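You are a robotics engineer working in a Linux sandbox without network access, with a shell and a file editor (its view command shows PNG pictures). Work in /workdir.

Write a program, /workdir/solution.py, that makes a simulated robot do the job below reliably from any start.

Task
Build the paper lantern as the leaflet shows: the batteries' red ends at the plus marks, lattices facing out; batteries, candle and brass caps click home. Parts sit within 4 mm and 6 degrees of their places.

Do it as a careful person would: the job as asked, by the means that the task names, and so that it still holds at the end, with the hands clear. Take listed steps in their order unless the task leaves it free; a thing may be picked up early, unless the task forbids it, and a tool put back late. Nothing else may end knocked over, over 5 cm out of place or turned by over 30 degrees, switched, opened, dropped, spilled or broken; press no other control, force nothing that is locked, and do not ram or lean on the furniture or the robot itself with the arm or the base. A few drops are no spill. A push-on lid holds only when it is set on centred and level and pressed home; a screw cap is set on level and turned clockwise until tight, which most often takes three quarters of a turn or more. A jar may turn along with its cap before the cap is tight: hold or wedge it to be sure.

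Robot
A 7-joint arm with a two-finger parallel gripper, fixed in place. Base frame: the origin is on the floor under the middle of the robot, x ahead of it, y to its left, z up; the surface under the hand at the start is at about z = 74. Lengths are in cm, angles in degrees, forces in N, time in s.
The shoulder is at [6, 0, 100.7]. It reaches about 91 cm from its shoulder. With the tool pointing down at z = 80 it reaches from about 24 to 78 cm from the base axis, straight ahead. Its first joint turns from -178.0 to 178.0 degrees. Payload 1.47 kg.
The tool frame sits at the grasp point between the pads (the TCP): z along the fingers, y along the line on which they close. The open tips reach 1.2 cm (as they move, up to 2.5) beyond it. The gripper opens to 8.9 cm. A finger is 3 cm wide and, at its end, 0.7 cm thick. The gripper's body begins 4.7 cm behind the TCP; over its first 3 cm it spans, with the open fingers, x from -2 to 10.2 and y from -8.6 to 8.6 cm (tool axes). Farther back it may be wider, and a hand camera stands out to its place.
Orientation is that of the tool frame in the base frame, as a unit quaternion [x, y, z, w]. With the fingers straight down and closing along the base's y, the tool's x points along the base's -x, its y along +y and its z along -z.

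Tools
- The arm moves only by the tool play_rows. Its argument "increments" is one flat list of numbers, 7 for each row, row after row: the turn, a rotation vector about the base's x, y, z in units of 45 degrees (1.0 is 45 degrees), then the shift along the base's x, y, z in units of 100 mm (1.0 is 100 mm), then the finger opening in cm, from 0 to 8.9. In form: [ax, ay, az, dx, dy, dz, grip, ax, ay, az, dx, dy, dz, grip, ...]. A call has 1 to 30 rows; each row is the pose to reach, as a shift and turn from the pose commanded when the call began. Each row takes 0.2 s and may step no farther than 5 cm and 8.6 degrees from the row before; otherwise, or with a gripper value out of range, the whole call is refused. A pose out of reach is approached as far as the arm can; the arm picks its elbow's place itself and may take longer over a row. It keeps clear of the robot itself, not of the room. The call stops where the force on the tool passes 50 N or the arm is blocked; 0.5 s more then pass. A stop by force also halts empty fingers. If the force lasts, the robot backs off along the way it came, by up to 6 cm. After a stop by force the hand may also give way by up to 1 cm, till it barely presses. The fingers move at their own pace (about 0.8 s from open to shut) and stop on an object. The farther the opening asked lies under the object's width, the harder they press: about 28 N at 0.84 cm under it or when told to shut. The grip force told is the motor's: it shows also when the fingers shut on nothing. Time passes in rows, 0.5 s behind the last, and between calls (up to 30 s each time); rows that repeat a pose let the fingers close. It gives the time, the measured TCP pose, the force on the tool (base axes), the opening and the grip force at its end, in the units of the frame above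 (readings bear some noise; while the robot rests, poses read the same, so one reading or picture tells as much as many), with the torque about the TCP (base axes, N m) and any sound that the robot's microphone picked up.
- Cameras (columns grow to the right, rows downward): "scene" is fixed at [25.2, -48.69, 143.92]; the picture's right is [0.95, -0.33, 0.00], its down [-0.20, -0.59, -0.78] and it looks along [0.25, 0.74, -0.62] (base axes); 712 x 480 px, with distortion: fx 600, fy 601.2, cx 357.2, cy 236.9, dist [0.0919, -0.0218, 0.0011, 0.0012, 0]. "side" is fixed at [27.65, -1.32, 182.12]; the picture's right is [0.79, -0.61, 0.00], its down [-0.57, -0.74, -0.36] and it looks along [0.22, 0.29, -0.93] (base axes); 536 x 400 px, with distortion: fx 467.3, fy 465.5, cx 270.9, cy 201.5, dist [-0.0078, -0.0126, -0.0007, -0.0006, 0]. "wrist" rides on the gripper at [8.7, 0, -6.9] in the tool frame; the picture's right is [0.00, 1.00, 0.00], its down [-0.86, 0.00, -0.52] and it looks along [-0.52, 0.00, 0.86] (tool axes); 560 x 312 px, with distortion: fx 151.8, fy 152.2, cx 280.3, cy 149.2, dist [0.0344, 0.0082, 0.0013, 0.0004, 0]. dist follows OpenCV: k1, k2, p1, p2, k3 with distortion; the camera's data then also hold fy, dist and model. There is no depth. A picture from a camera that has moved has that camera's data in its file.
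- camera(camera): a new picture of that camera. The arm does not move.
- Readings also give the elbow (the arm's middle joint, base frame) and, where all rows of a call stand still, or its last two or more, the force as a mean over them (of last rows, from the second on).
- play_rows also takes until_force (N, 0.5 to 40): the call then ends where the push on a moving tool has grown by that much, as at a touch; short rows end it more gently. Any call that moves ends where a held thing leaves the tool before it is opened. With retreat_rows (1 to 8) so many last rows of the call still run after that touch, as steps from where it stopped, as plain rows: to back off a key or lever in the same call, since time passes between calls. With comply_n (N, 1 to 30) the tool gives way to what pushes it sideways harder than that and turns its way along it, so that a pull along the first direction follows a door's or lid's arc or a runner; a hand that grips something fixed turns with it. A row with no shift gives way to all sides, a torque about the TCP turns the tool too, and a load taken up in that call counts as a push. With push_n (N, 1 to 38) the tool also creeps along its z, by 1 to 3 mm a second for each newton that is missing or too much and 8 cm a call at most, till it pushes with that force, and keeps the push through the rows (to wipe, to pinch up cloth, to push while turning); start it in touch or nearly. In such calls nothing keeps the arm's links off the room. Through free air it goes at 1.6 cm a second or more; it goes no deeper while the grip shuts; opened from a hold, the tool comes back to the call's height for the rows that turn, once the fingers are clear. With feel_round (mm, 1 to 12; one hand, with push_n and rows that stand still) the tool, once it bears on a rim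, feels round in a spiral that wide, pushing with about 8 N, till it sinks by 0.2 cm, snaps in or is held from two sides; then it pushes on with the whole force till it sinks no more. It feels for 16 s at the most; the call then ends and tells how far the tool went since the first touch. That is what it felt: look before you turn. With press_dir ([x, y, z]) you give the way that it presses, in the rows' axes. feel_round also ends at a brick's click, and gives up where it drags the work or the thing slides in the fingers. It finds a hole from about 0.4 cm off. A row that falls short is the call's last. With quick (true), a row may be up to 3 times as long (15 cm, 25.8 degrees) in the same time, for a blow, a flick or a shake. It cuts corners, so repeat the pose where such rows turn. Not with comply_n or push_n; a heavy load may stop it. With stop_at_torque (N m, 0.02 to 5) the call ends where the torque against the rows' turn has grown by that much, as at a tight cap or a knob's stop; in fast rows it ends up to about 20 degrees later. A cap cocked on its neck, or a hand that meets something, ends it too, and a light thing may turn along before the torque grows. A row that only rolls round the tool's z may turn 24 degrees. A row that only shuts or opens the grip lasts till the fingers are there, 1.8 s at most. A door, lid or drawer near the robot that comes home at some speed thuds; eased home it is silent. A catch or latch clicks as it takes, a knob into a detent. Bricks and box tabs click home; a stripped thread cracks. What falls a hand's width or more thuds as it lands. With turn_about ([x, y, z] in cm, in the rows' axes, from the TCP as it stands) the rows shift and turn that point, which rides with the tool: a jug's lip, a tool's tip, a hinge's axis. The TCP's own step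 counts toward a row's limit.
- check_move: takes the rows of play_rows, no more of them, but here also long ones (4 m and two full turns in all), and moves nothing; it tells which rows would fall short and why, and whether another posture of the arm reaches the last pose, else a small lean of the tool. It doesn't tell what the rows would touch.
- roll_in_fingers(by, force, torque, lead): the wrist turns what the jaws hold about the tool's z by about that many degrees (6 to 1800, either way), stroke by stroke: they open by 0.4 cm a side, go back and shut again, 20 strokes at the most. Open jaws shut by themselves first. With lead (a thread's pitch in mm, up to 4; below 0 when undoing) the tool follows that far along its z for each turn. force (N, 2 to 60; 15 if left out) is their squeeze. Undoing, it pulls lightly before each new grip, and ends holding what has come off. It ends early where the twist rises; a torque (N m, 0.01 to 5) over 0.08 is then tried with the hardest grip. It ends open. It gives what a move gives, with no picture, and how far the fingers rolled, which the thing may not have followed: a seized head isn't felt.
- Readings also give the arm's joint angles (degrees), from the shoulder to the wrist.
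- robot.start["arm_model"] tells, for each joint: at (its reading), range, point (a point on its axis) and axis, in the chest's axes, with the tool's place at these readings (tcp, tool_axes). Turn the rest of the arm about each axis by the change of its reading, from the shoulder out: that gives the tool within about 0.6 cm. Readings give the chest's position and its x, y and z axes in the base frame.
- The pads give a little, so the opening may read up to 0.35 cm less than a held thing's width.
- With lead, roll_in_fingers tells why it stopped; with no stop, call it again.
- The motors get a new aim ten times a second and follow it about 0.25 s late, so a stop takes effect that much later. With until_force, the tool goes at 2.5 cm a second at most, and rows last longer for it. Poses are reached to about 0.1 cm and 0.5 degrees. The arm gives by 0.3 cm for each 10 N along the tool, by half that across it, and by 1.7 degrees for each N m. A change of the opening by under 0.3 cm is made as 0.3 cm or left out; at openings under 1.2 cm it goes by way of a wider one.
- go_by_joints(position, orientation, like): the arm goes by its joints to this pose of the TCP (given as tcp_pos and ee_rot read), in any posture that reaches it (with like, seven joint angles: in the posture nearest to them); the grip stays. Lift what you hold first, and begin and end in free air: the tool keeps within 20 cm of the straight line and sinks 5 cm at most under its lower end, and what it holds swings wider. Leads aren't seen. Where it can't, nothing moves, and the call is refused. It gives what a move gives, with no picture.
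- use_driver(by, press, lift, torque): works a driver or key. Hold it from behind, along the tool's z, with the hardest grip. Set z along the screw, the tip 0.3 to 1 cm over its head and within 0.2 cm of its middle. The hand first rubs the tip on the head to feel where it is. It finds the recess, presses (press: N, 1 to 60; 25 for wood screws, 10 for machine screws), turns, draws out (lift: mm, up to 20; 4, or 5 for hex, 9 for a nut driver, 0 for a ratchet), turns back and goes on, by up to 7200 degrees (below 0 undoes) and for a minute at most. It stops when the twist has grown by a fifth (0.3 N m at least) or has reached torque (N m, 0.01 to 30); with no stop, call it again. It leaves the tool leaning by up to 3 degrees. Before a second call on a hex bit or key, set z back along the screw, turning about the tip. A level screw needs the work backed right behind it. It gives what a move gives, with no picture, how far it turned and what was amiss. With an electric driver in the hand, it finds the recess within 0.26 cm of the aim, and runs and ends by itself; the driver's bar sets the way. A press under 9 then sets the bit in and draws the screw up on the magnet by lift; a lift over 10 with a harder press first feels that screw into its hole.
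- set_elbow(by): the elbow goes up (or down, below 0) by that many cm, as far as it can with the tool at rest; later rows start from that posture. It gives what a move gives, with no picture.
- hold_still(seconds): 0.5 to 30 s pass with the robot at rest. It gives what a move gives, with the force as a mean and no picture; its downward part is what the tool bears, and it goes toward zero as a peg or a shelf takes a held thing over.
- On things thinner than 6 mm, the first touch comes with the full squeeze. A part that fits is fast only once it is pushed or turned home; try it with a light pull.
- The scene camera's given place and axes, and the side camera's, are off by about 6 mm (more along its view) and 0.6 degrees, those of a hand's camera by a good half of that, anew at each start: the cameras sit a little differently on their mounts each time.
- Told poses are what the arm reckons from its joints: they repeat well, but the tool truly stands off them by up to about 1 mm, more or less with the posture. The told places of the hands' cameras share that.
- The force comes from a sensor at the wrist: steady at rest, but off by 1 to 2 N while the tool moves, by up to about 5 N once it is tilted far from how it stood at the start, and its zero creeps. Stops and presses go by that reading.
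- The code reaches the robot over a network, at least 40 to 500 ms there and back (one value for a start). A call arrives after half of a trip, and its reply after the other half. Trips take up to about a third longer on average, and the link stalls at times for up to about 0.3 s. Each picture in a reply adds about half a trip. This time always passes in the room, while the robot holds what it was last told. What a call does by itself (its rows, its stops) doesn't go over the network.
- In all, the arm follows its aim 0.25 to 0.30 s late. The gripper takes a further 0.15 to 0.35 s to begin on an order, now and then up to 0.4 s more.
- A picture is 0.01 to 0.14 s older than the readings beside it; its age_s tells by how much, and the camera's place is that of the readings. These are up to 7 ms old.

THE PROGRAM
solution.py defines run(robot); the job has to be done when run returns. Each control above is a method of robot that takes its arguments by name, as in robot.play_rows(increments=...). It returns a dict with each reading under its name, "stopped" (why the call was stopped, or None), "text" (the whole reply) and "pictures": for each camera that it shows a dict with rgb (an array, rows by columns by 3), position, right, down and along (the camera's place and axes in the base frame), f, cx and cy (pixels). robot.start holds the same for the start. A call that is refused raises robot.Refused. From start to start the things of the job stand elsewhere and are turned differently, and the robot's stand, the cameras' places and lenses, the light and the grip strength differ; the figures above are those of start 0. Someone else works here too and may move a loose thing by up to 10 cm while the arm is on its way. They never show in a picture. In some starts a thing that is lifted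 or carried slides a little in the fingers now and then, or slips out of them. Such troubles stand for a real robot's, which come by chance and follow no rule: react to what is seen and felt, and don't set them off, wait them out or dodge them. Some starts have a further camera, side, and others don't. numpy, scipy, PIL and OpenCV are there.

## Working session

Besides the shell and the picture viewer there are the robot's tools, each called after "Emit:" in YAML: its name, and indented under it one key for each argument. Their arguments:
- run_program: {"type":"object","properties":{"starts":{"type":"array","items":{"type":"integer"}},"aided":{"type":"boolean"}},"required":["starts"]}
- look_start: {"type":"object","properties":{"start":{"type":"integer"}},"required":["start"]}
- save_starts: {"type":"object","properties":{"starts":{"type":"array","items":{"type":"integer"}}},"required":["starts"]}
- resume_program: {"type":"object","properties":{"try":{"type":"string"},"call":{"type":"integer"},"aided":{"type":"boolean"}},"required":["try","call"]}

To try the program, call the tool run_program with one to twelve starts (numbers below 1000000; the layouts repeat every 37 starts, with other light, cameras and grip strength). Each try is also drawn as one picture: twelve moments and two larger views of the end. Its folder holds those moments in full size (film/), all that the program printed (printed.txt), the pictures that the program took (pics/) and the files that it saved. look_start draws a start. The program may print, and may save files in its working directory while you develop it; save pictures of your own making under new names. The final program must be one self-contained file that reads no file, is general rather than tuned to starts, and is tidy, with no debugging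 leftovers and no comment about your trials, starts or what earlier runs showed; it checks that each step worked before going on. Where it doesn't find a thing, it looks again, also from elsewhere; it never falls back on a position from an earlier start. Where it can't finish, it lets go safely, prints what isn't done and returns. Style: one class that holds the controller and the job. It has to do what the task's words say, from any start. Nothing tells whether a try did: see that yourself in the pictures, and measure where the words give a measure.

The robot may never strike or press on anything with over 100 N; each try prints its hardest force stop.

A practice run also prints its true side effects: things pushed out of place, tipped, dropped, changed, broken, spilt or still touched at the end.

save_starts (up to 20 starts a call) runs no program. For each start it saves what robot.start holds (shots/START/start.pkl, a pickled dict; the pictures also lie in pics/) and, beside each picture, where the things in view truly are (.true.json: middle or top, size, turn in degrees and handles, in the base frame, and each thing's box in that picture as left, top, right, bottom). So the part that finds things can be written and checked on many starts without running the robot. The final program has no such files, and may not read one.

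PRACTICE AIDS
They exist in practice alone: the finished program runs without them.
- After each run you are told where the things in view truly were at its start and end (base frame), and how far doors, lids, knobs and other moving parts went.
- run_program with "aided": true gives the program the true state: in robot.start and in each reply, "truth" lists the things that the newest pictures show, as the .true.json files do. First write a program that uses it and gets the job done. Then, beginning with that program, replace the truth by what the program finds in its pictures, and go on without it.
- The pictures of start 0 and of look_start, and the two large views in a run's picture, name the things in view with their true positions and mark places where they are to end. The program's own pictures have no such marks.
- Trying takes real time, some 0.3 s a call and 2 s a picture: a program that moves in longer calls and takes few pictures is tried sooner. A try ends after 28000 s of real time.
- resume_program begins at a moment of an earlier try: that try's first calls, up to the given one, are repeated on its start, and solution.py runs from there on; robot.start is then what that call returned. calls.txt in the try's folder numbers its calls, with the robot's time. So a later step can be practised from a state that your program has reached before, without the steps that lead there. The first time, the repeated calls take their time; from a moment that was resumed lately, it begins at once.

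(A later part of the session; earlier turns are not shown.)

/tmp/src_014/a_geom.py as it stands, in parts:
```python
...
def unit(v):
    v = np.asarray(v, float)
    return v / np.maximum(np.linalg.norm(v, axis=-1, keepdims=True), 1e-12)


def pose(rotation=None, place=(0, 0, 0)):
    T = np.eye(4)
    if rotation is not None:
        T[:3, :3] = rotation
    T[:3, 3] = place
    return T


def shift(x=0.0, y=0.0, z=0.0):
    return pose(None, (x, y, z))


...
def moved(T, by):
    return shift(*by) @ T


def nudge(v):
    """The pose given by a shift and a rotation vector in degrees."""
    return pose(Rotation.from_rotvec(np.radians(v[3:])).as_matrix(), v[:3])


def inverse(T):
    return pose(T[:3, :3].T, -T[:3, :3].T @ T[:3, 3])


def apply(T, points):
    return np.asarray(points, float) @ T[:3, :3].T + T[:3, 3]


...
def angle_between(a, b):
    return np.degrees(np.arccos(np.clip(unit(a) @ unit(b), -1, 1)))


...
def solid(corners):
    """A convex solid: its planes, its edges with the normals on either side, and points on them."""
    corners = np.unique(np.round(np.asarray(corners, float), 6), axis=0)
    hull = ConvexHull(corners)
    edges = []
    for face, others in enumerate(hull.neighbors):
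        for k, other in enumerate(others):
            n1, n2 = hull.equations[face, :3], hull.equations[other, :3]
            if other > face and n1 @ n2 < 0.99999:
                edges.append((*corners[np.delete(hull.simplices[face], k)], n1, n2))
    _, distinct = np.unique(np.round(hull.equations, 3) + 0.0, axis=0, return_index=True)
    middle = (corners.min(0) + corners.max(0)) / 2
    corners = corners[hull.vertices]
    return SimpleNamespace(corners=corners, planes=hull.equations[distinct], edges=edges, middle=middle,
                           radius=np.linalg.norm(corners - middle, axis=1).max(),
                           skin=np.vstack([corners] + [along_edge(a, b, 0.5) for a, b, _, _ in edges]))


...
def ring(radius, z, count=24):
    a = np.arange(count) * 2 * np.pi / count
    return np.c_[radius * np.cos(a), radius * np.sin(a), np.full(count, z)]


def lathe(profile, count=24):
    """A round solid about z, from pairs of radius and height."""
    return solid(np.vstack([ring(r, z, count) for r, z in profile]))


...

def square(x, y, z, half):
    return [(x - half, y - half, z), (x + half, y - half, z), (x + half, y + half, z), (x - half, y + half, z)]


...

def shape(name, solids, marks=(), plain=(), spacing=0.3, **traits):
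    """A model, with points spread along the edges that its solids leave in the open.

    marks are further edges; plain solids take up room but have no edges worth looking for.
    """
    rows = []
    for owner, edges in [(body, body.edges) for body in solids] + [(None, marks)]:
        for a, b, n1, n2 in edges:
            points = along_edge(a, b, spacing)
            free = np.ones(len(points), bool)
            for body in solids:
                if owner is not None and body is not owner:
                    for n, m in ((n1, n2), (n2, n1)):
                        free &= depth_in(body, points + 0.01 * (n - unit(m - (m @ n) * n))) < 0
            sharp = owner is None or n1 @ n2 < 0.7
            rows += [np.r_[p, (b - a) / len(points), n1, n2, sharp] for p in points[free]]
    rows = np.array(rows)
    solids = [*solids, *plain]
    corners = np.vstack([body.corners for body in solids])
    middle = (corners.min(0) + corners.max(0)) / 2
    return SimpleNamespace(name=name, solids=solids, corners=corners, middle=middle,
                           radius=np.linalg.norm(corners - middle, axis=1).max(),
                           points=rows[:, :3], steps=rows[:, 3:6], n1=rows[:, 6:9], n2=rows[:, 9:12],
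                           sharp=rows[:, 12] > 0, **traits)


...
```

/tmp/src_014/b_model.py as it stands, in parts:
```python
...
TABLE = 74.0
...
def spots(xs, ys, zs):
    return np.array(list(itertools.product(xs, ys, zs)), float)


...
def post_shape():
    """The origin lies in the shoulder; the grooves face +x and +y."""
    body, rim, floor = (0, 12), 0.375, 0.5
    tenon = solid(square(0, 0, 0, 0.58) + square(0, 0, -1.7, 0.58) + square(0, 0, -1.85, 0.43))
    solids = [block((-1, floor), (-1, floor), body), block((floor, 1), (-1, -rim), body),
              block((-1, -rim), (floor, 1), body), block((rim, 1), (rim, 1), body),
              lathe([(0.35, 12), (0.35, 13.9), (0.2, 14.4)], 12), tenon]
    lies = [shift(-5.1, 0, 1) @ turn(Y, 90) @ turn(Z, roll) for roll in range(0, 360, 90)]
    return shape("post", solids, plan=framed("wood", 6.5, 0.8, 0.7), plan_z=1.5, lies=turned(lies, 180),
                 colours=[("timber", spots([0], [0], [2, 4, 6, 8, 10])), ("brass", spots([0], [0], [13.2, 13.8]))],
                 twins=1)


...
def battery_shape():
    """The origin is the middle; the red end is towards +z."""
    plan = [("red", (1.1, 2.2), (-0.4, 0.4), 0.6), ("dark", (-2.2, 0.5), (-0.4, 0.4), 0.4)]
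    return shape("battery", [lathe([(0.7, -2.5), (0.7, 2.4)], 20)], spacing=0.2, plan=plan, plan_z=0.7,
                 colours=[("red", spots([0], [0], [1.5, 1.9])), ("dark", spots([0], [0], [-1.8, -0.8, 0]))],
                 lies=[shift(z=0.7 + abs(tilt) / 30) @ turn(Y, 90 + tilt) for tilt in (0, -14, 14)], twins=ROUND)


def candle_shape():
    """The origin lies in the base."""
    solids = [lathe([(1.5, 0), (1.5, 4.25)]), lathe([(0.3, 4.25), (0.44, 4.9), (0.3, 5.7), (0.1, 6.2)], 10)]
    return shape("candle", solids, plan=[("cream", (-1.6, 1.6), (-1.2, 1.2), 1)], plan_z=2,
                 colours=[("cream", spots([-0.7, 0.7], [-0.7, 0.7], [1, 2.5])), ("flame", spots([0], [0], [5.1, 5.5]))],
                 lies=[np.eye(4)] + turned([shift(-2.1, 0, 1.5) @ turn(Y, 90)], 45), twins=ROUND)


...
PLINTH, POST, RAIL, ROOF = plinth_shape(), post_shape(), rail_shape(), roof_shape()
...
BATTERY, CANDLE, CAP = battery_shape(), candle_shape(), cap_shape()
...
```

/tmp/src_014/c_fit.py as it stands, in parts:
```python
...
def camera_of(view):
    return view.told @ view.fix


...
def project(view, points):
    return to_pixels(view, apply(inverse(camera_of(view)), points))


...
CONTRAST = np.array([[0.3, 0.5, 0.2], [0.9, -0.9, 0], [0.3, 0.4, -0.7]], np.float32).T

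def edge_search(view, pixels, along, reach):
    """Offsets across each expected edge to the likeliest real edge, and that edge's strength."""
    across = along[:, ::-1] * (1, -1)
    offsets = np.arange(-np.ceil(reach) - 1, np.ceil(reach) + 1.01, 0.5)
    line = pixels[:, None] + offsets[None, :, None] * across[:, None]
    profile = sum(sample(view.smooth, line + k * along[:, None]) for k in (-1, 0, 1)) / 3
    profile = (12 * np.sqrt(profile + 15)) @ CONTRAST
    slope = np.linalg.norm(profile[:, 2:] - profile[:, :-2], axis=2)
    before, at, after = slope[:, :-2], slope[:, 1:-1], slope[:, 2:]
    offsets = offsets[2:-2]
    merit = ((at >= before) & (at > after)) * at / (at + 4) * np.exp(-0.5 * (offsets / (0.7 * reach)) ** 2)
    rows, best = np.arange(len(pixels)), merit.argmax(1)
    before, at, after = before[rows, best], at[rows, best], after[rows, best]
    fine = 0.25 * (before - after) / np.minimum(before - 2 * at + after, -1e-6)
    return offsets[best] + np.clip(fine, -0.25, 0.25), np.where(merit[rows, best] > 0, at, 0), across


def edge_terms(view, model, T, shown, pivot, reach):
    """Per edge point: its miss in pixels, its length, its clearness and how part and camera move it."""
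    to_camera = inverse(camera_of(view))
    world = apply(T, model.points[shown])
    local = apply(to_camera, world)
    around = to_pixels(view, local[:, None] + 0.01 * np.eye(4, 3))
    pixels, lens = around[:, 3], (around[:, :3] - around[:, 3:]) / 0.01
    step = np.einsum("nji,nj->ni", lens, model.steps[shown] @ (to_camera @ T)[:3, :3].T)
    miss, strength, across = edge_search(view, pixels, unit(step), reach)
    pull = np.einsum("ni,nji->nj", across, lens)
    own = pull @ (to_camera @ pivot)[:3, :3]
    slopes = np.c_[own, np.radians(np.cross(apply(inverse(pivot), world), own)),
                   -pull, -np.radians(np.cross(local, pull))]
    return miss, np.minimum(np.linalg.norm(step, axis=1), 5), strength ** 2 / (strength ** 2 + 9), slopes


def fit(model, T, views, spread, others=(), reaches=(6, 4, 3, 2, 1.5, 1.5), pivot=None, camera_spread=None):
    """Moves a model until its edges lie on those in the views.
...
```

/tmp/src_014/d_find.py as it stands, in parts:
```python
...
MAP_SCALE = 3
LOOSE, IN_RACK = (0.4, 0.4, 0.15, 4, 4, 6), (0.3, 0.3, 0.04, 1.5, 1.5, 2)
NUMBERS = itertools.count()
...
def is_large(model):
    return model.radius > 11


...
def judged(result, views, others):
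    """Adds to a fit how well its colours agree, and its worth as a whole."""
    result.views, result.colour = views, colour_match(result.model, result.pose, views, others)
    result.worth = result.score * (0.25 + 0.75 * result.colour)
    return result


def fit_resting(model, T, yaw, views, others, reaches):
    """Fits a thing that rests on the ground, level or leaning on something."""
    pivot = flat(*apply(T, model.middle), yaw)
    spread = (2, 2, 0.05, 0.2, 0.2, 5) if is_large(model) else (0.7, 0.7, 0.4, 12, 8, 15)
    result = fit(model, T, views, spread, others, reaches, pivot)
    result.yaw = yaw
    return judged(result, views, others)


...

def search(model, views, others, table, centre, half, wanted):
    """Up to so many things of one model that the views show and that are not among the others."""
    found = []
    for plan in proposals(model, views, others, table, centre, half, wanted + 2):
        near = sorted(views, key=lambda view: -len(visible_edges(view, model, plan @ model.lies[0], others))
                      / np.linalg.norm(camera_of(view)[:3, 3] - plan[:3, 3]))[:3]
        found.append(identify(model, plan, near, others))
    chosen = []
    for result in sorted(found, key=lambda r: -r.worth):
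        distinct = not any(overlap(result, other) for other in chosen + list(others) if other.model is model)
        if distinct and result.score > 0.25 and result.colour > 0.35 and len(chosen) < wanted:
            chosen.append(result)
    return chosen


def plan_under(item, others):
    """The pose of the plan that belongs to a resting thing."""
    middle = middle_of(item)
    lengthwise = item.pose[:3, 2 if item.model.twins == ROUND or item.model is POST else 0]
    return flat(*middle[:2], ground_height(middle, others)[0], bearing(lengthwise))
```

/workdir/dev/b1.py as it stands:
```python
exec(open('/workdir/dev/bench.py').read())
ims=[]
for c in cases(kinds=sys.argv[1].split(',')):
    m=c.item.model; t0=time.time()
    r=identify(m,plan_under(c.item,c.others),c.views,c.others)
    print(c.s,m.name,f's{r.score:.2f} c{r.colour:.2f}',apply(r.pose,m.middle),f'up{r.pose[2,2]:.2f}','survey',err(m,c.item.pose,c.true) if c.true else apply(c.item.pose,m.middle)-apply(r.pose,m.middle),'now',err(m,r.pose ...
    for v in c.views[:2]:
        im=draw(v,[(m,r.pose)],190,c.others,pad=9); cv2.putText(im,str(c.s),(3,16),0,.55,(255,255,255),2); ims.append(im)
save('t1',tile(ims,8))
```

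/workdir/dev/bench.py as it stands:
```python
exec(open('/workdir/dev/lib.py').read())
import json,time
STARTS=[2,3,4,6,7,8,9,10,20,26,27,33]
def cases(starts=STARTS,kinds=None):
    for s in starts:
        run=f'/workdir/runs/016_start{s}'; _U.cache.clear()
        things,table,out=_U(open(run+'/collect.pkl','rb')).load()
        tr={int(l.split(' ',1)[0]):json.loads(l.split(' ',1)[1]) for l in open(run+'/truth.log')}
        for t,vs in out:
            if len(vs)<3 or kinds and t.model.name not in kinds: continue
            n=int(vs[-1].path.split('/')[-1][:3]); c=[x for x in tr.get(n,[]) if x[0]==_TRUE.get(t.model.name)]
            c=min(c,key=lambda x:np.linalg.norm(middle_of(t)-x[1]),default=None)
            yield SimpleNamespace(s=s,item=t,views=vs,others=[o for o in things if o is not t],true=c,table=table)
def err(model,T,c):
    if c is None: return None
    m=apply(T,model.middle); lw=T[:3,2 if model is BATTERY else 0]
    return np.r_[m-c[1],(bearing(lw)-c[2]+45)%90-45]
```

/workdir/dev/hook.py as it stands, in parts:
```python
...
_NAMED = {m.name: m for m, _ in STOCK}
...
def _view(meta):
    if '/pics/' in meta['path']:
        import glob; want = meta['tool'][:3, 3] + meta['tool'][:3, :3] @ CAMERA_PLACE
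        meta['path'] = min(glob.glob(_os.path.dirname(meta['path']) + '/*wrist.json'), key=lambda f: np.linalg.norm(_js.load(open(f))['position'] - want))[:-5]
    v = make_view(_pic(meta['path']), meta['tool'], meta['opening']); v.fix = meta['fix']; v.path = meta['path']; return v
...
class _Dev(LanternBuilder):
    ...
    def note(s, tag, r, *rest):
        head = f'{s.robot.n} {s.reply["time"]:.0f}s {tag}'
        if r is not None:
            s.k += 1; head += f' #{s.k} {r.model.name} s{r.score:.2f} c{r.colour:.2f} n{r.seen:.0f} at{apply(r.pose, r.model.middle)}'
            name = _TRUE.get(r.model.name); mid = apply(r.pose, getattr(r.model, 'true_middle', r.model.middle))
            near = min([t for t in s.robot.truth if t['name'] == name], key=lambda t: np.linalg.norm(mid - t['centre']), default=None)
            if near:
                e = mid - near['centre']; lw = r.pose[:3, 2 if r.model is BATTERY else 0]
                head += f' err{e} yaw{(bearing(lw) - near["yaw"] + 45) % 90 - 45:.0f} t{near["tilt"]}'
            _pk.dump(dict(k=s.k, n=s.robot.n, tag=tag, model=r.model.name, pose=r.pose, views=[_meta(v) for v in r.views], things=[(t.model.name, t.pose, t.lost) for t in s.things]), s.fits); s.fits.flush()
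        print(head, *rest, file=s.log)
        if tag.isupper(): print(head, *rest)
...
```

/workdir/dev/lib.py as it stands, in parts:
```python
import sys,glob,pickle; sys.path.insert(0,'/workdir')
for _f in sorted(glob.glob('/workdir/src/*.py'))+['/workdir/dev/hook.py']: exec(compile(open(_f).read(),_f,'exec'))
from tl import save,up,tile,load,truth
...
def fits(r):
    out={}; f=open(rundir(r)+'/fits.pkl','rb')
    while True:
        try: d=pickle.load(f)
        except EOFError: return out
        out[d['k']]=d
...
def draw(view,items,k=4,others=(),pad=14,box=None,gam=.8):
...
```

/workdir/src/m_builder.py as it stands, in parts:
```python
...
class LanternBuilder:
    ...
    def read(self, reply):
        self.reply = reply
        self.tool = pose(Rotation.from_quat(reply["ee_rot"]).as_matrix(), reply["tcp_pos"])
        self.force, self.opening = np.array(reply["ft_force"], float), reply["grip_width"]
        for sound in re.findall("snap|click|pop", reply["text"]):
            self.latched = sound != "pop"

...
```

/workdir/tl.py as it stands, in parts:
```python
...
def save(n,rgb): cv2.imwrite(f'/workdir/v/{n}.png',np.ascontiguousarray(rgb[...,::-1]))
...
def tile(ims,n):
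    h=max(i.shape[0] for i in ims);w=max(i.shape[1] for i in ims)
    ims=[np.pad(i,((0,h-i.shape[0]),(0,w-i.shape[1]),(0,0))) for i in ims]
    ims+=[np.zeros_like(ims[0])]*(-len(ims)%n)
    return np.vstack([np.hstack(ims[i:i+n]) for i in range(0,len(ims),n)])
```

View /workdir/v/t1.png

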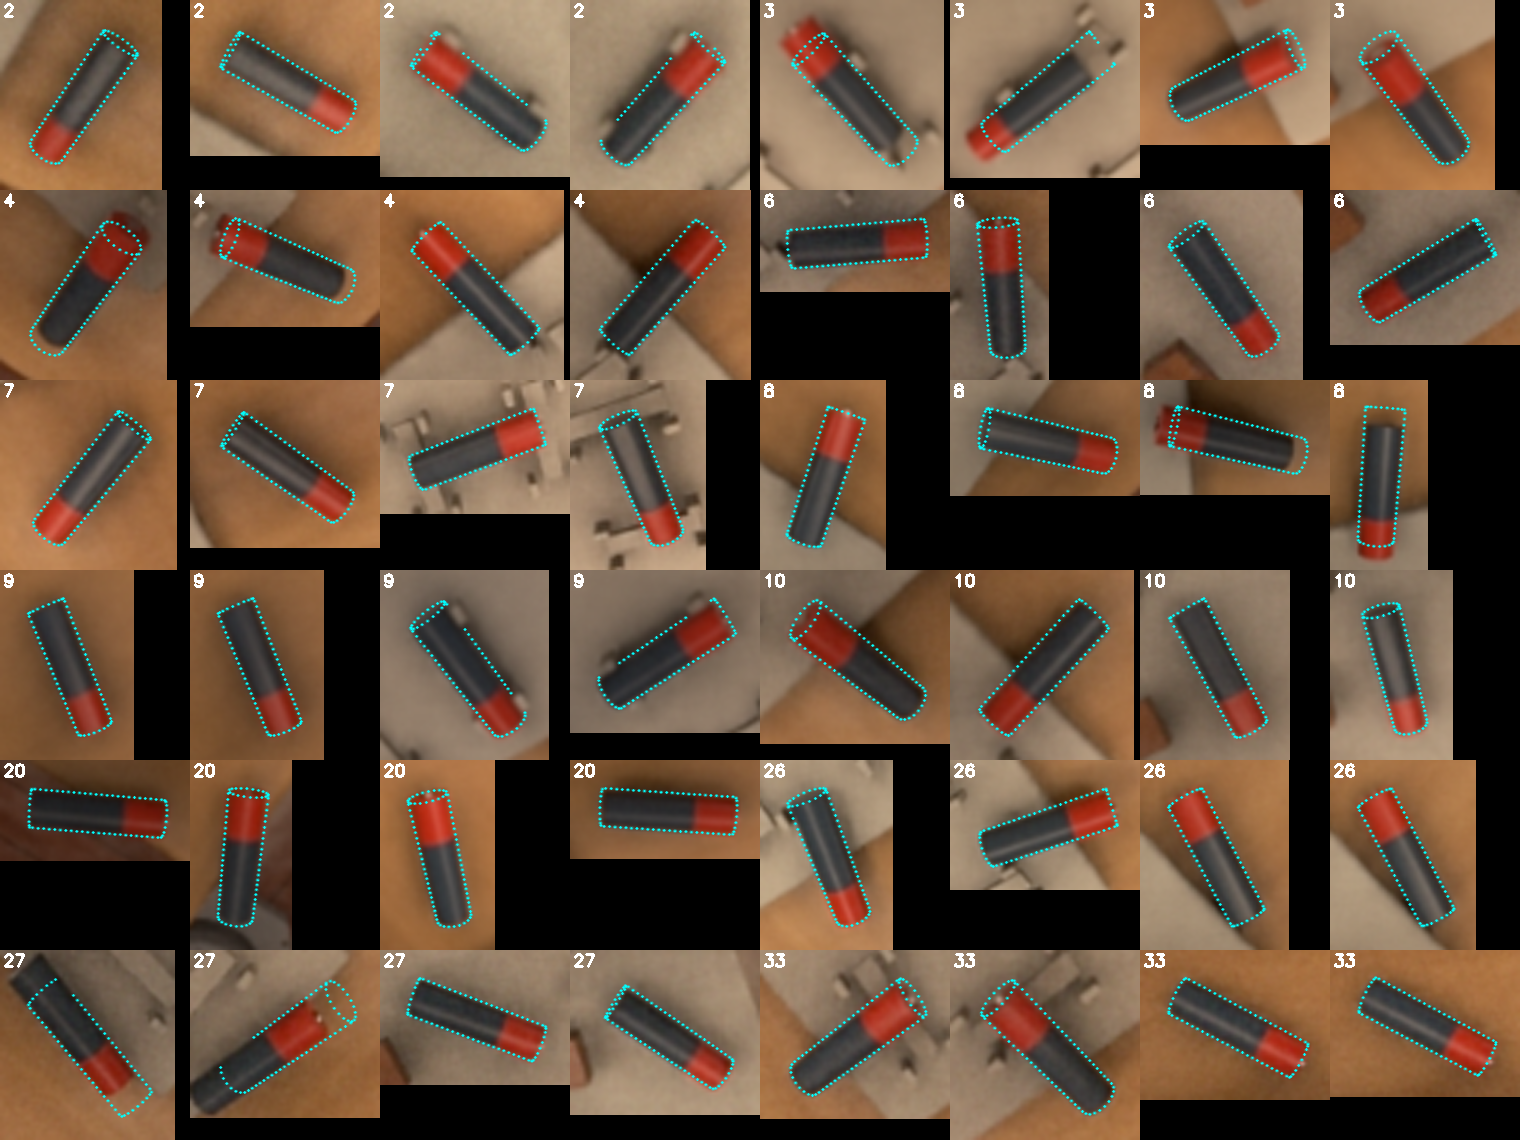

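```bash
cd /workdir && sed -i 's/for v in c.views\[:2\]:/for v in c.views[:int(sys.argv[2]) if sys.argv[2:] else 2]:/; s/,190,c.others/,150,c.others/; s/tile(ims,8)/tile(ims,10)/' dev/b1.py && python dev/b1.py candle,cap 1 | cut -c1-100
```

```text
2 candle s0.29 c0.25 [ 36.86 -56.72  76.16] up-0.03 survey [ 0.09  0.97 -0.34] now None None 0.1s
3 candle s0.51 c0.92 [78.38 -3.19 77.86] up1.00 survey [ 0.27 -0.15 -0.2 ] now None None 0.1s
3 cap s0.63 c1.00 [37.42 38.38 74.98] up1.00 survey [ 0.1   0.02 -0.17] now None None 0.1s
3 cap s0.80 c1.00 [21.75 51.9  75.72] up1.00 survey [-0.04 -0.05 -0.1 ] now None None 0.1s
3 cap s0.82 c1.00 [13.29 51.17 75.76] up1.00 survey [-0.08 -0.12 -0.13] now None None 0.1s
3 cap s0.76 c1.00 [ 8.39 54.08 75.75] up1.00 survey [-0.09 -0.17 -0.1 ] now None None 0.1s
4 candle s0.42 c0.92 [ 48.07 -45.67  76.04] up-0.08 survey [-0.48 -0.97  0.01] now None None 0.1s
4 cap s0.88 c1.00 [42.52 20.6  75.66] up1.00 survey [-0.03  0.02  0.  ] now None None 0.1s
4 cap s0.86 c1.00 [36.74 23.35 75.69] up1.00 survey [-0.01 -0.01 -0.01] now None None 0.1s
4 cap s0.87 c1.00 [35.25 33.83 75.66] up1.00 survey [0.02 0.04 0.08] now None None 0.1s
4 cap s0.83 c1.00 [30.01 29.47 75.76] up1.00 survey [-0.08 -0.04 -0.1 ] now None None 0.1s
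6 candle s0.31 c0.41 [ 38.23 -44.24  76.31] up0.00 survey [0.36 0.94 0.17] now None None 0.1s
6 cap s0.81 c1.00 [37.07 17.82 75.81] up0.99 survey [-0.06  0.    0.15] now None None 0.1s
6 cap s0.78 c1.00 [36.89 25.66 75.79] up1.00 survey [-0.01 -0.1   0.05] now None None 0.1s
6 cap s0.74 c1.00 [31.99 42.29 75.02] up1.00 survey [-0.01 -0.09 -0.12] now None None 0.1s
6 cap s0.73 c1.00 [23.09 42.17 75.  ] up1.00 survey [ 0.01 -0.08 -0.09] now None None 0.1s
7 candle s0.40 c0.55 [66.78 11.47 76.23] up-0.02 survey [-0.98 -0.44 -0.09] now None None 0.1s
7 cap s0.55 c0.96 [20.95 62.6  75.7 ] up1.00 survey [ 0.05 -0.14 -0.07] now None None 0.1s
7 cap s0.87 c1.00 [ 1.48 68.13 75.71] up1.00 survey [-0.05 -0.05  0.08] now None None 0.1s
7 cap s0.81 c1.00 [-0.16 59.15 75.7 ] up1.00 survey [-0.03 -0.07 -0.02] now None None 0.1s
7 cap s0.54 c1.00 [-1.15 55.23 74.94] up1.00 survey [-0.22 -0.09  0.73] now None None 0.1s
8 candle s0.37 c0.86 [ 27.4  -56.69  75.55] up-0.01 survey [-0.67  0.6   0.03] now None None 0.1s
8 cap s0.85 c1.00 [37.43 26.73 75.8 ] up1.00 survey [ 0.06 -0.05  0.04] now None None 0.1s
8 cap s0.79 c1.00 [42.81 36.13 75.85] up1.00 survey [ 0.01 -0.12 -0.11] now None None 0.1s
8 cap s0.86 c1.00 [25.6  24.01 75.81] up1.00 survey [-0.02  0.02 -0.02] now None None 0.1s
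8 cap s0.82 c1.00 [25.17 28.81 75.8 ] up1.00 survey [ 0.    0.03 -0.02] now None None 0.1s
9 candle s0.35 c0.78 [ 66.2  -10.97  76.44] up-0.05 survey [-0.92 -0.14  0.12] now None None 0.1s
9 cap s0.78 c1.00 [14.46 54.81 75.77] up1.00 survey [-0.04  0.03 -0.05] now None None 0.1s
9 cap s0.76 c1.00 [10.02 49.71 75.8 ] up1.00 survey [-0.02 -0.1  -0.02] now None None 0.1s
9 cap s0.79 c1.00 [ 7.52 44.74 75.82] up1.00 survey [ 0.02 -0.07  0.05] now None None 0.1s
9 cap s0.63 c1.00 [-2.41 48.31 74.91] up0.01 survey [-0.03 -0.22 -0.18] now None None 0.1s
10 candle s0.31 c0.61 [ 45.79 -42.12  76.32] up-0.02 survey [0.96 0.38 0.13] now None None 0.1s
10 cap s0.86 c1.00 [42.6  37.35 75.65] up1.00 survey [-0.12  0.08  0.14] now None None 0.1s
10 cap s0.82 c1.00 [35.52 33.5  75.71] up1.00 survey [-0.05 -0.04  0.08] now None None 0.1s
10 cap s0.76 c1.00 [38.87 43.35 75.71] up1.00 survey [-0.24 -0.01 -0.82] now None None 0.1s
10 cap s0.82 c1.00 [34.31 39.18 75.73] up1.00 survey [-0.15 -0.04  0.01] now None None 0.1s
20 candle s0.23 c0.41 [ 48.34 -44.7   76.29] up0.01 survey [-0.    1.12 -0.19] now None None 0.1s
20 cap s0.83 c1.00 [41.29 30.35 75.63] up1.00 survey [-0.08 -0.01 -0.03] now None None 0.1s
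20 cap s0.85 c1.00 [36.71 28.19 75.64] up1.00 survey [-0.08 -0.02  0.01] now None None 0.1s
20 cap s0.81 c1.00 [32.05 35.2  75.64] up1.00 survey [-0.13 -0.06 -0.01] now None None 0.1s
20 cap s0.78 c1.00 [35.4  41.42 74.87] up1.00 survey [-0.03 -0.03  0.16] now None None 0.1s
26 candle s0.39 c0.53 [ 54.52 -47.07  76.19] up-0.02 survey [ 0.92  0.58 -0.02] now None None 0.1s
26 cap s0.84 c1.00 [58.97 25.04 75.66] up1.00 survey [-0.01  0.04  0.05] now None None 0.1s
26 cap s0.85 c1.00 [56.32 32.73 75.64] up1.00 survey [-0.02  0.    0.1 ] now None None 0.1s
26 cap s0.87 c1.00 [48.99 29.81 75.71] up1.00 survey [-0.04 -0.01 -0.01] now None None 0.1s
26 cap s0.51 c0.95 [44.37 28.46 75.04] up1.00 survey [-0.22  0.14  0.02] now None None 0.1s
27 candle s0.34 c0.62 [ 42.92 -39.21  76.18] up-0.03 survey [ 0.   -0.92 -0.1 ] now None None 0.1s
27 cap s0.70 c0.98 [43.46 28.57 75.81] up1.00 survey [-0.05 -0.04  0.09] now None None 0.1s
27 cap s0.84 c1.00 [33.91 38.92 75.67] up1.00 survey [0.01 0.11 0.1 ] now None None 0.1s
27 cap s0.86 c1.00 [34.37 43.19 75.7 ] up1.00 survey [-0.02  0.08  0.11] now None None 0.1s
27 cap s0.82 c1.00 [24.65 38.35 75.74] up1.00 survey [-0.05 -0.03 -0.06] now None None 0.1s
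33 candle s0.34 c0.74 [73.93 10.88 76.39] up0.00 survey [-0.81 -0.27 -0.07] now None None 0.1s
33 cap s0.83 c1.00 [13.67 60.42 75.74] up1.00 survey [0.06 0.02 0.08] now None None 0.1s
33 cap s0.73 c1.00 [ 7.94 74.99 75.09] up1.00 survey [ 0.12  0.02 -0.21] now None None 0.1s
33 cap s0.23 c0.00 [ 5.07 68.78 75.61] up0.05 survey [0.33 0.09 0.15] now None None 0.1s
33 cap s0.53 c1.00 [ 0.57 53.85 74.73] up0.99 survey [0.17 0.05 0.15] now None None 0.1s
```

View /workdir/v/t1.png

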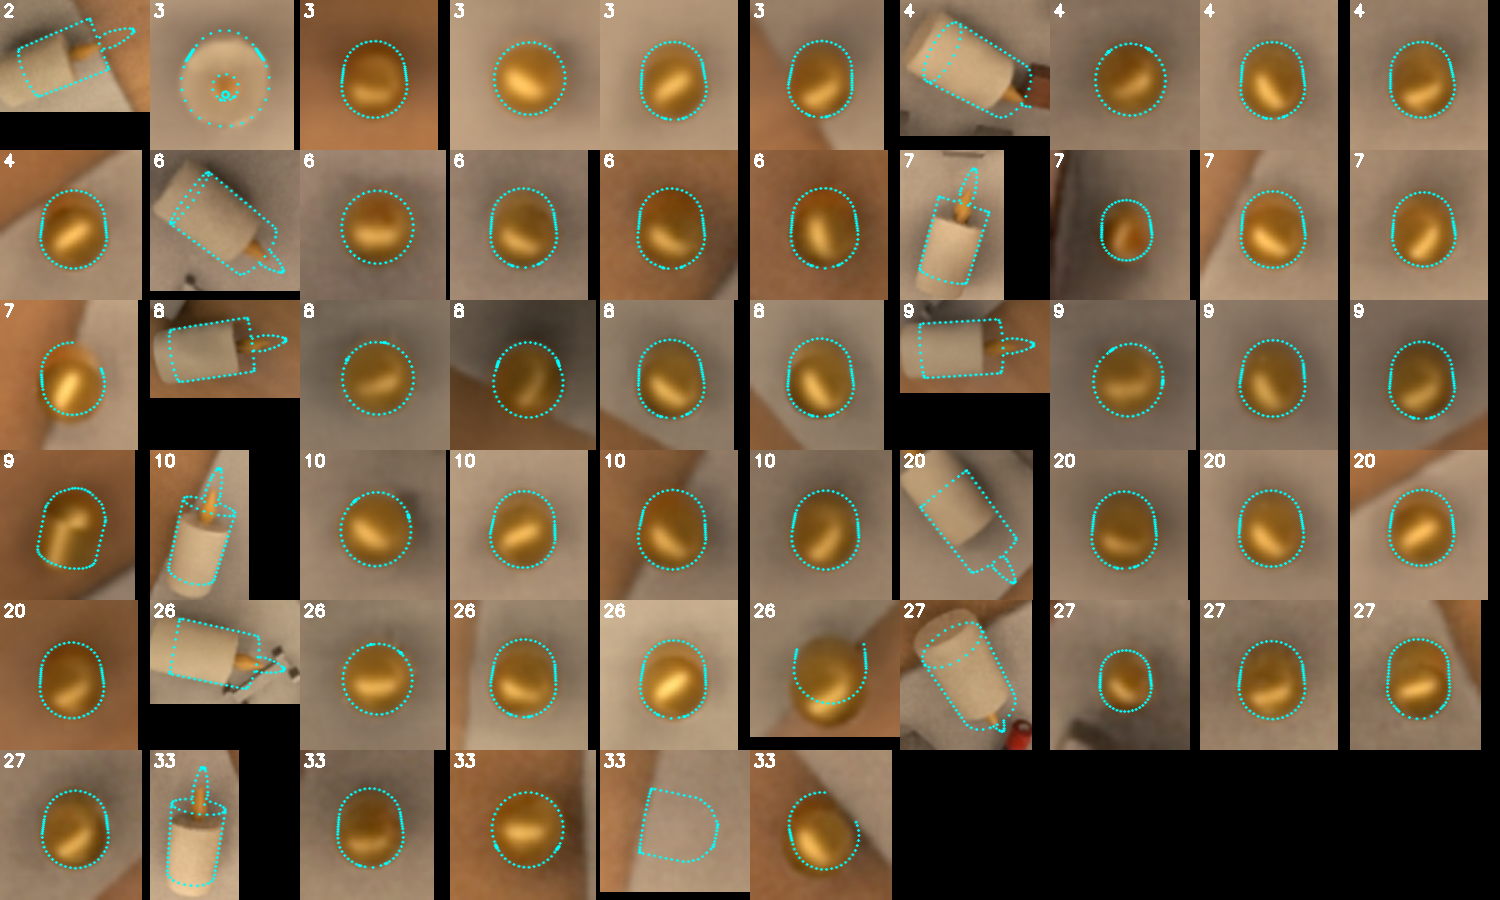

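```bash
cd /workdir && python - <<'E'
def sub(f,a,b,n=1):
    s=open(f).read(); assert a in s,(f,a); open(f,'w').write(s.replace(a,b,n))
sub('src/a_geom.py','def shape(name, solids, marks=(), plain=(), spacing=0.3, **traits):','def shape(name, solids, marks=(), plain=(), spacing=0.3, middle=None, **traits):')
sub('src/a_geom.py','''    middle = (corners.min(0) + corners.max(0)) / 2
    return SimpleNamespace(name=name''','''    middle = (corners.min(0) + corners.max(0)) / 2 if middle is None else np.array(middle, float)
    return SimpleNamespace(name=name''')
sub('src/a_geom.py','''def square(x, y, z, half):''','''def band(radius, z):
    """A line drawn round a cylinder."""
    points = ring(radius, z)
    return [(a, b, normal, normal) for a, b in zip(points, np.roll(points, -1, 0)) for normal in [unit((a + b) * (1, 1, 0))]]


def square(x, y, z, half):''')
sub('src/b_model.py','shape("candle", solids, plan','shape("candle", solids, middle=(0, 0, 2.1), plan')
sub('src/b_model.py','shape("post", solids, plan','shape("post", solids, middle=(0, 0, 5.1), plan')
sub('src/b_model.py','[lathe([(0.7, -2.5), (0.7, 2.4)], 20)], spacing=0.2, plan=plan','[lathe([(0.7, -2.5), (0.7, 2.4)])], band(0.7, 0.95), spacing=0.2, middle=(0, 0, 0), plan=plan')
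sub('dev/hook.py',"getattr(r.model, 'true_middle', r.model.middle)","(r.model.corners.min(0) + r.model.corners.max(0)) / 2 if r.model is POST else r.model.middle")
s=open('src/d_find.py').read()
a=s.index('def fit_resting'); b=s.index('def search(')
s=s[:a]+'''def heights_above(points, others):
    """How far each point lies above the table or whatever else is under it."""
    under = np.full(len(points), TABLE)
    for other in others:
        back = inverse(other.pose)
        for body in other.model.solids:
            if np.linalg.norm((points - apply(other.pose, body.middle))[:, :2], axis=1).min() < body.radius:
                planes = body.planes @ back
                up = np.where(np.abs(planes[:, 2]) < 1e-9, 1e-9, planes[:, 2])
                z = -(points[:, :2] @ planes[:, :2].T + planes[:, 3]) / up
                top, bottom = np.where(up > 0, z, np.inf).min(1), np.where(up < 0, z, -np.inf).max(1)
                under = np.where((top > bottom) & (top < points[:, 2] + 0.35), np.maximum(under, top), under)
    return points[:, 2] - under


def settled(model, T, others):
    """The pose to which a thing sinks and tips if it is let go just there."""
    middle = apply(T, model.middle)
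    points = apply(T, np.vstack([model.points, model.corners]))
    tips = spots(np.arange(-8, 8.1, 0.5), np.arange(-8, 8.1, 0.5), [0])
    drops = (heights_above(points, others) + np.radians(tips) @ np.cross(points - middle, Z).T).min(1)
    k = np.argmax(drops - 1e-3 * np.abs(tips).sum(1))
    return shift(*(middle - drops[k] * Z)) @ nudge(np.r_[0, 0, 0, tips[k]]) @ shift(*-middle) @ T


def fit_level(model, T, views, spread, others, reaches=(4, 3, 2, 1.5)):
    """A judged fit; the spread is given for the base's axes through the model's middle."""
    return judged(fit(model, T, views, spread, others, reaches, shift(*apply(T, model.middle))), views, others)


def best_of(results):
    return max(results, key=lambda result: result.worth)


def locate(model, T, views, others):
    """Measures a loose thing: the fit is shaken out of false minima, then set on what carries it."""
    best = fit_level(model, T, views, LOOSE, others)
    for _ in range(3):
        sight = unit(apply(best.pose, model.middle) - camera_of(views[-1])[:3, 3])
        rival = best_of(fit_level(model, moved(best.pose, by * axis), views, LOOSE, others)
                        for axis in (*best.pose[:3, :3].T, sight) for by in (-0.9, -0.45, 0.45, 0.9))
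        best, gain = best_of([best, rival]), rival.worth - best.worth
        if gain < 0.03:
            break
    resting = best
    for _ in range(2):
        resting = fit_level(model, settled(model, resting.pose, others), views, RESTING, others)
    return resting if resting.worth > 0.88 * best.worth else best


def identify(model, plan, views, others):
    """The best fit among all the ways in which the model may rest under a plan's pose."""
    spread, reaches = (FLAT, (8, 6, 4, 3, 2)) if is_large(model) else (ROUGH, (5, 3, 2))
    tried = sorted((fit_level(model, plan @ lie, views, spread, others, reaches) for lie in model.lies), key=lambda r: -r.worth)
    best = best_of(fit_level(model, result.pose, views, spread, others, (3, 2, 1.5, 1.5)) for result in tried[:3])
    return best if is_large(model) else locate(model, best.pose, views, others)


'''+s[b:]
s=s.replace("LOOSE, IN_RACK = (0.4, 0.4, 0.15, 4, 4, 6), (0.3, 0.3, 0.04, 1.5, 1.5, 2)","""ROUGH, LOOSE, RESTING = (0.7, 0.7, 0.4, 10, 10, 15), (0.4, 0.4, 0.3, 5, 5, 6), (0.4, 0.4, 0.02, 0.4, 0.4, 6)
FLAT, IN_RACK = (2, 2, 0.05, 0.2, 0.2, 5), (0.3, 0.3, 0.04, 1.5, 1.5, 2)""")
open('src/d_find.py','w').write(s)
E
cat > dev/b2.py <<'E'
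exec(open('/workdir/dev/bench.py').read())
kinds=sys.argv[1].split(','); nv=int(sys.argv[2]); verbose='-v' in sys.argv
ims=[];R={}
for c in cases(kinds=kinds):
    m=c.item.model; t0=time.time(); V=c.views[-nv:]
    r=identify(m,plan_under(c.item,c.others),V,c.others); e=err(m,r.pose,c.true)
    R.setdefault(m.name,[]).append(np.r_[r.score,r.colour,time.time()-t0,e if e is not None else []])
    if verbose or r.score<0.5 or r.colour<.7 or e is not None and np.abs(e[:3]).max()>0.17:
        print(c.s,m.name,f's{r.score:.2f} c{r.colour:.2f}',apply(r.pose,m.middle),f'up{r.pose[2,2]:.2f}',e,c.true and c.true[3])
        for v in V[:2]:
            im=draw(v,[(m,r.pose)],190,c.others,pad=9); cv2.putText(im,str(c.s),(3,16),0,.55,(255,255,255),2); ims.append(im)
for k,a in R.items(): a=np.array(a); print(k,len(a),'mean',a.mean(0),'std',a.std(0),'min',a.min(0)[:2])
if ims: save('t1',tile(ims,8))
E
python dev/b2.py battery,candle,cap,rail,roof 2
```

```text
2 battery s0.66 c1.00 [ 30.03 -53.08  75.52] up-0.02 [-0.07  0.02 -0.38 -0.44] 0
2 rail s0.84 c1.00 [ 39.12 -37.66  74.69] up-1.00 [-0.38  0.24 -0.71 -0.47] 180
3 rail s0.67 c1.00 [71.04 10.39 75.37] up-1.00 [-0.06  0.19 -0.03  0.5 ] 180
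3 battery s0.59 c0.91 [54.47 10.02 75.12] up0.29 [-0.13  0.22 -0.18  0.07] 16
4 battery s0.66 c1.00 [ 39.79 -55.21  75.2 ] up-0.22 [-0.21  0.09 -0.1   1.25] 16
4 rail s0.69 c0.99 [ 33.8  -34.67  75.3 ] up1.00 [-0.2   0.03 -0.1   0.46] 0
4 rail s0.80 c1.00 [ 38.8  -34.92  75.3 ] up1.00 [-0.2  -0.02 -0.1   0.32] 0
4 rail s0.73 c1.00 [ 43.81 -35.11  75.3 ] up-1.00 [-0.19  0.09 -0.1   0.63] 180
6 battery s0.70 c1.00 [ 29.38 -38.14  75.19] up-0.06 [-0.02 -0.14 -0.31  0.95] 0
8 battery s0.71 c1.00 [ 41.78 -53.81  74.68] up0.23 [ 0.38  0.09 -0.52  0.4 ] 13
9 battery s0.66 c1.00 [79.86 -5.79 74.71] up0.00 [-0.04 -0.19  0.01  0.04] 156
9 rail s0.76 c1.00 [61.41 13.31 75.52] up-1.00 [-0.09 -0.19  0.12  0.31] 180
20 battery s0.72 c0.99 [ 25.19 -51.27  74.51] up0.06 [-0.01  0.13 -0.19 -0.67] 134
20 battery s0.85 c1.00 [ 47.8  -53.25  74.22] up0.08 [-0.2   0.15 -0.48  2.6 ] 26
33 battery s0.88 c1.00 [85.04 10.68 74.5 ] up0.13 [-0.06  0.08 -0.2  -1.32] 132
33 cap s0.32 c0.00 [ 5.04 68.75 74.7 ] up0.04 None None
battery 24 mean [ 0.69  0.99  0.22 -0.02  0.03 -0.11  0.38] std [0.07 0.02 0.07 0.11 0.1  0.16 0.76] min [0.58 0.91]
rail 48 mean [ 0.73  1.    0.36 -0.06 -0.   -0.01  0.24] std [0.06 0.   0.02 0.08 0.08 0.13 0.35] min [0.61 0.98]
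candle 12 mean [0.68 0.92 0.25] std [0.08 0.08 0.04] min [0.53 0.75]
roof 12 mean [ 0.77  1.    0.25 -0.03 -0.03 -0.03  0.03] std [0.05 0.   0.01 0.05 0.06 0.07 0.36] min [0.68 1.  ]
cap 44 mean [0.77 0.98 0.19] std [0.09 0.15 0.03] min [0.32 0.  ]
```

```bash
cd /workdir && cat > dev/b3.py <<'E'
# single-view depth bias: free fit in ONE view starting from the 3-view pose moved to the truth
exec(open('/workdir/dev/bench.py').read())
C=[c for c in cases(kinds=['battery','rail','roof','candle','cap'])]
for c in C:
    m=c.item.model; r=identify(m,plan_under(c.item,c.others),c.views,c.others); c.T=r.pose; c.ok=r.score>.55
    P=[camera_of(v)[:3,3]-apply(r.pose,m.middle) for v in c.views]; c.base=max(angle_between(a,b) for a in P for b in P); c.b12=angle_between(P[1],P[2])
print('baselines 3 views',np.percentile([c.base for c in C],[0,10,50,90]),'last pair',np.percentile([c.b12 for c in C],[0,10,50,90]))
def test(tag):
    out={}
    for c in C:
        if not c.ok: continue
        m=_NAMED[c.item.model.name] if not MOD.get(c.item.model.name) else MOD[c.item.model.name]
        for v in c.views:
            r=fit(m,c.T,[v],(1,1,1,3,3,3),c.others,(3,2,2,1.5,1.5),shift(*apply(c.T,m.middle)))
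            to=apply(c.T,m.middle)-camera_of(v)[:3,3]; d=np.linalg.norm(to)
            # size bias in px at the half width
            out.setdefault(m.name,[]).append(((apply(r.pose,m.middle)-apply(c.T,m.middle))@to/d/d*100,r.score))
    print(tag,' | '.join(f'{k} {np.median(np.array(a)[:,0]):+.1f}% sd{np.std(np.array(a)[:,0]):.1f} s{np.mean(np.array(a)[:,1]):.3f}' for k,a in sorted(out.items())))
MOD={}
test('sqrt  ')
src=open('/workdir/src/c_fit.py').read(); a=src.index('def edge_search'); b=src.index('def edge_terms')
exec(src[a:b].replace("(12 * np.sqrt(profile + 15)) @ CONTRAST","6 * profile / np.sqrt(profile.mean(1, keepdims=True) + 15) @ CONTRAST"))
test('linear')
exec(src[a:b].replace("(12 * np.sqrt(profile + 15)) @ CONTRAST","3 * (profile+15)**2 / (profile.mean(1, keepdims=True) + 15)**1.5 @ CONTRAST"))
test('square')
E
python dev/b3.py
```

```text
baselines 3 views [ 0.05 29.92 43.73 57.01] last pair [ 0.   25.31 30.55 41.57]
sqrt   battery +3.7% sd1.3 s0.798 | candle +0.4% sd0.7 s0.748 | cap -0.3% sd0.9 s0.825 | rail +0.6% sd0.4 s0.779 | roof +0.4% sd0.3 s0.824
linear battery +2.3% sd1.0 s0.829 | candle +0.6% sd0.6 s0.744 | cap -1.3% sd0.9 s0.833 | rail +0.4% sd0.4 s0.779 | roof +0.1% sd0.2 s0.826
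square battery +0.0% sd0.8 s0.854 | candle +1.0% sd0.7 s0.731 | cap -3.3% sd1.2 s0.834 | rail +0.1% sd0.5 s0.759 | roof -0.3% sd0.2 s0.822
```

```bash
cd /workdir && cat > dev/ed.py <<'E'
def sub(f,a,b,n=1):
    f='/workdir/'+(f if '/' in f else 'src/'+f); s=open(f).read(); assert a in s,(f,a[:80]); open(f,'w').write(s.replace(a,b,n))
def between(f,a,b,new):
    f='/workdir/'+(f if '/' in f else 'src/'+f); s=open(f).read(); i=s.index(a); j=s.index(b,i) if b else len(s); open(f,'w').write(s[:i]+new+s[j:])
E
python - <<'E'
exec(open('/workdir/dev/ed.py').read())
sub('c_fit.py',"(12 * np.sqrt(profile + 15)) @ CONTRAST","6 * profile / np.sqrt(profile.mean(1, keepdims=True) + 15) @ CONTRAST")
sub('b_model.py',"[lathe([(0.7, -2.5), (0.7, 2.4)])], band(0.7, 0.95)","[lathe([(0.68, -2.48), (0.68, 2.38)])], band(0.68, 0.95)")
sub('d_find.py','''    resting = best
    for _ in range(2):
        resting = fit_level(model, settled(model, resting.pose, others), views, RESTING, others)
    return''','''    resting = best_of(fit_level(model, settled(model, moved(best.pose, -by * sight), others), views, RESTING, others)
                      for by in (0, 0.6))
    resting = fit_level(model, settled(model, resting.pose, others), views, RESTING, others)
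    return''')
E
python dev/b2.py battery,candle,cap,rail,roof 2; python dev/b2.py battery,rail 1
```

```text
2 candle s0.49 c0.97 [ 37.15 -53.92  76.28] up0.00 None None
3 rail s0.66 c1.00 [71.03 10.38 75.37] up-1.00 [-0.07  0.18 -0.03  0.42] 180
3 battery s0.66 c0.91 [54.51 10.   75.26] up0.24 [-0.09  0.2  -0.04 -0.24] 16
4 battery s0.76 c1.00 [ 39.75 -55.27  75.16] up-0.21 [-0.25  0.03 -0.14  1.18] 16
4 rail s0.69 c0.99 [ 33.81 -34.67  75.3 ] up1.00 [-0.19  0.03 -0.1   0.46] 0
4 rail s0.80 c1.00 [ 38.79 -34.93  75.3 ] up1.00 [-0.21 -0.03 -0.1   0.28] 0
4 rail s0.74 c1.00 [ 43.82 -35.11  75.31] up-1.00 [-0.18  0.09 -0.09  0.66] 180
6 battery s0.77 c1.00 [ 31.09 -48.23  75.68] up0.00 [ 0.09 -0.13  0.18  0.32] 0
9 rail s0.64 c1.00 [45.91  5.84 75.58] up1.00 [ 0.01 -0.06  0.18  0.55] 0
9 rail s0.77 c1.00 [57.93  9.72 75.52] up-1.00 [-0.07 -0.18  0.12  0.3 ] 180
9 rail s0.77 c1.00 [61.41 13.29 75.52] up-1.00 [-0.09 -0.21  0.12  0.34] 180
33 cap s0.30 c0.00 [ 5.12 68.82 74.75] up0.04 None None
battery 24 mean [ 0.79  0.99  0.23 -0.03  0.   -0.01  0.35] std [0.07 0.02 0.04 0.07 0.09 0.08 0.47] min [0.65 0.91]
rail 48 mean [ 0.73  1.    0.4  -0.05 -0.01  0.    0.24] std [0.05 0.   0.02 0.06 0.07 0.07 0.34] min [0.63 0.98]
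candle 12 mean [0.67 0.92 0.28] std [0.08 0.08 0.05] min [0.49 0.75]
roof 12 mean [ 0.79  1.    0.28 -0.03 -0.02 -0.02 -0.02] std [0.05 0.   0.01 0.05 0.06 0.06 0.35] min [0.71 1.  ]
cap 44 mean [0.76 0.98 0.21] std [0.1  0.15 0.03] min [0.3 0. ]
2 rail s0.70 c1.00 [ 24.27 -37.79  75.74] up-0.98 [-0.23  0.11  0.34 -1.19] 0
3 rail s0.66 c1.00 [71.04 10.39 75.37] up-1.00 [-0.06  0.19 -0.03  0.3 ] 180
3 battery s0.73 c0.82 [54.49 10.   75.26] up0.24 [-0.11  0.2  -0.04 -0.39] 16
4 battery s0.76 c1.00 [ 39.77 -55.29  75.16] up-0.21 [-0.23  0.01 -0.14  1.49] 16
4 rail s0.71 c1.00 [ 33.78 -34.61  75.47] up-0.99 [-0.22  0.09  0.07  0.27] 0
4 rail s0.82 c1.00 [ 38.79 -34.95  75.28] up1.00 [-0.21 -0.05 -0.12  0.29] 0
6 battery s0.84 c1.00 [ 31.04 -48.21  75.68] up0.01 [ 0.04 -0.11  0.18  0.24] 0
9 battery s0.85 c1.00 [79.96 -5.84 74.68] up0.00 [ 0.06 -0.24 -0.02  0.67] 156
9 rail s0.65 c1.00 [45.98  5.97 75.  ] up-0.90 [ 0.08  0.07 -0.4   0.55] 0
9 rail s0.77 c1.00 [57.94  9.72 75.54] up-1.00 [-0.06 -0.18  0.14  0.21] 180
9 rail s0.73 c1.00 [61.42 13.29 75.52] up-1.00 [-0.08 -0.21  0.12  0.37] 180
10 rail s0.70 c1.00 [ 32.64 -23.67  75.66] up-0.99 [-0.06  0.13  0.26 -0.23] 0
20 rail s0.57 c1.00 [ 30.61 -18.95  73.3 ] up-0.99 [-0.49 -0.05 -2.   -0.67] 5
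battery 24 mean [ 0.83  0.98  0.13 -0.02 -0.01 -0.01  0.33] std [0.06 0.04 0.04 0.08 0.1  0.08 0.43] min [0.71 0.82]
rail 48 mean [ 0.76  1.    0.22 -0.06  0.   -0.03  0.17] std [0.06 0.   0.03 0.09 0.08 0.31 0.4 ] min [0.57 0.97]
```

```bash
cd /workdir && grep "found\|calib" runs/016_start10/log.txt | grep -v "rail\|cap\|battery" | cut -c1-190; grep "found.* cap" runs/016_start33/log.txt; grep "found" runs/016_start2/log.txt | cut -c1-100 | tail -3; python - <<'E'
exec(open('/workdir/dev/bench.py').read())
F=fits('016_start33'); ims=[]
d=[d for d in F.values() if d['model']=='cap' and abs(d['pose'][1,3]-68.8)<2][0]
for meta in d['views']:
    v=_view(meta); u=project(v,d['pose'][:3,3]); ims.append(draw(v,[(CAP,d['pose'])],300,box=(*np.clip(u-50,0,200).astype(int),*np.clip(u+50,100,560).astype(int)) if 0 else None,pad=45))
c=[c for c in cases([33],['cap']) if abs(c.item.pose[1,3]-68.8)<2][0]
for v in c.views[:2]: ims.append(draw(v,[(CAP,d['pose'])],300,pad=90))
save('t1',tile(ims,5))
E
```

```text
10 17s found #1 mat of the posts s0.52 c0.96 n1170 at[ 47.55 -27.99  75.35]
10 17s found #2 mat of the panels s0.56 c0.42 n1372 at[46.33 30.76 75.22]
10 17s found #3 leaflet s0.40 c0.99 n746 at[81.49 -2.53 86.56]
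10 17s found #4 plinth s0.47 c0.87 n1516 at[47.78 -0.26 75.9 ] err[ 0.38  0.64 -0.1 ] yaw0 t0
19 37s calibrated #5 plinth s0.44 c0.96 n5219 at[47.51 -0.71 75.9 ] err[ 0.11  0.19 -0.1 ] yaw-0 t0 [0.29 0.58 0.66 0.29] [ 0.27  0.02  0.23 -0.39  0.13  0.03]
23 43s found #6 plinth s0.40 c0.94 n1920 at[47.57 -0.32 75.95] err[ 0.17  0.58 -0.05] yaw-0 t0
32 58s calibrated #7 plinth s0.62 c0.88 n5225 at[47.4  -0.88 75.95] err[ 0.    0.02 -0.05] yaw0 t0 [0.63 0.59 0.68 0.59] [ 0.32  0.25  0.24 -0.12  0.43 -0.41]
40 70s found #11 roof s0.79 c1.00 n711 at[36.37 16.9  76.94] err[ 0.07 -0.1  -0.16] yaw1 t0
40 70s found #16 candle s0.65 c0.96 n259 at[ 46.75 -41.75  76.46]
25 44s found #17 cap s0.86 c0.95 n98 at[13.73 60.45 75.82]
25 44s found #18 cap s0.77 c0.99 n95 at[ 5.4  68.87 75.76]
25 44s found #19 cap s0.68 c1.00 n67 at[ 8.06 75.01 74.88]
25 44s found #20 cap s0.67 c0.88 n73 at[ 0.73 53.91 74.87]
25 40s found #15 battery s0.83 c0.99 n137 at[ 25.19 -60.31  74.87] err[0.09 0.09 0.17] yaw-7 t0
25 40s found #16 battery s0.71 c1.00 n129 at[ 30.08 -52.95  75.7 ] err[-0.02  0.15 -0.2 ] yaw4 t0
25 40s found #17 cap s0.54 c0.99 n121 at[24.69 28.75 74.63]
```

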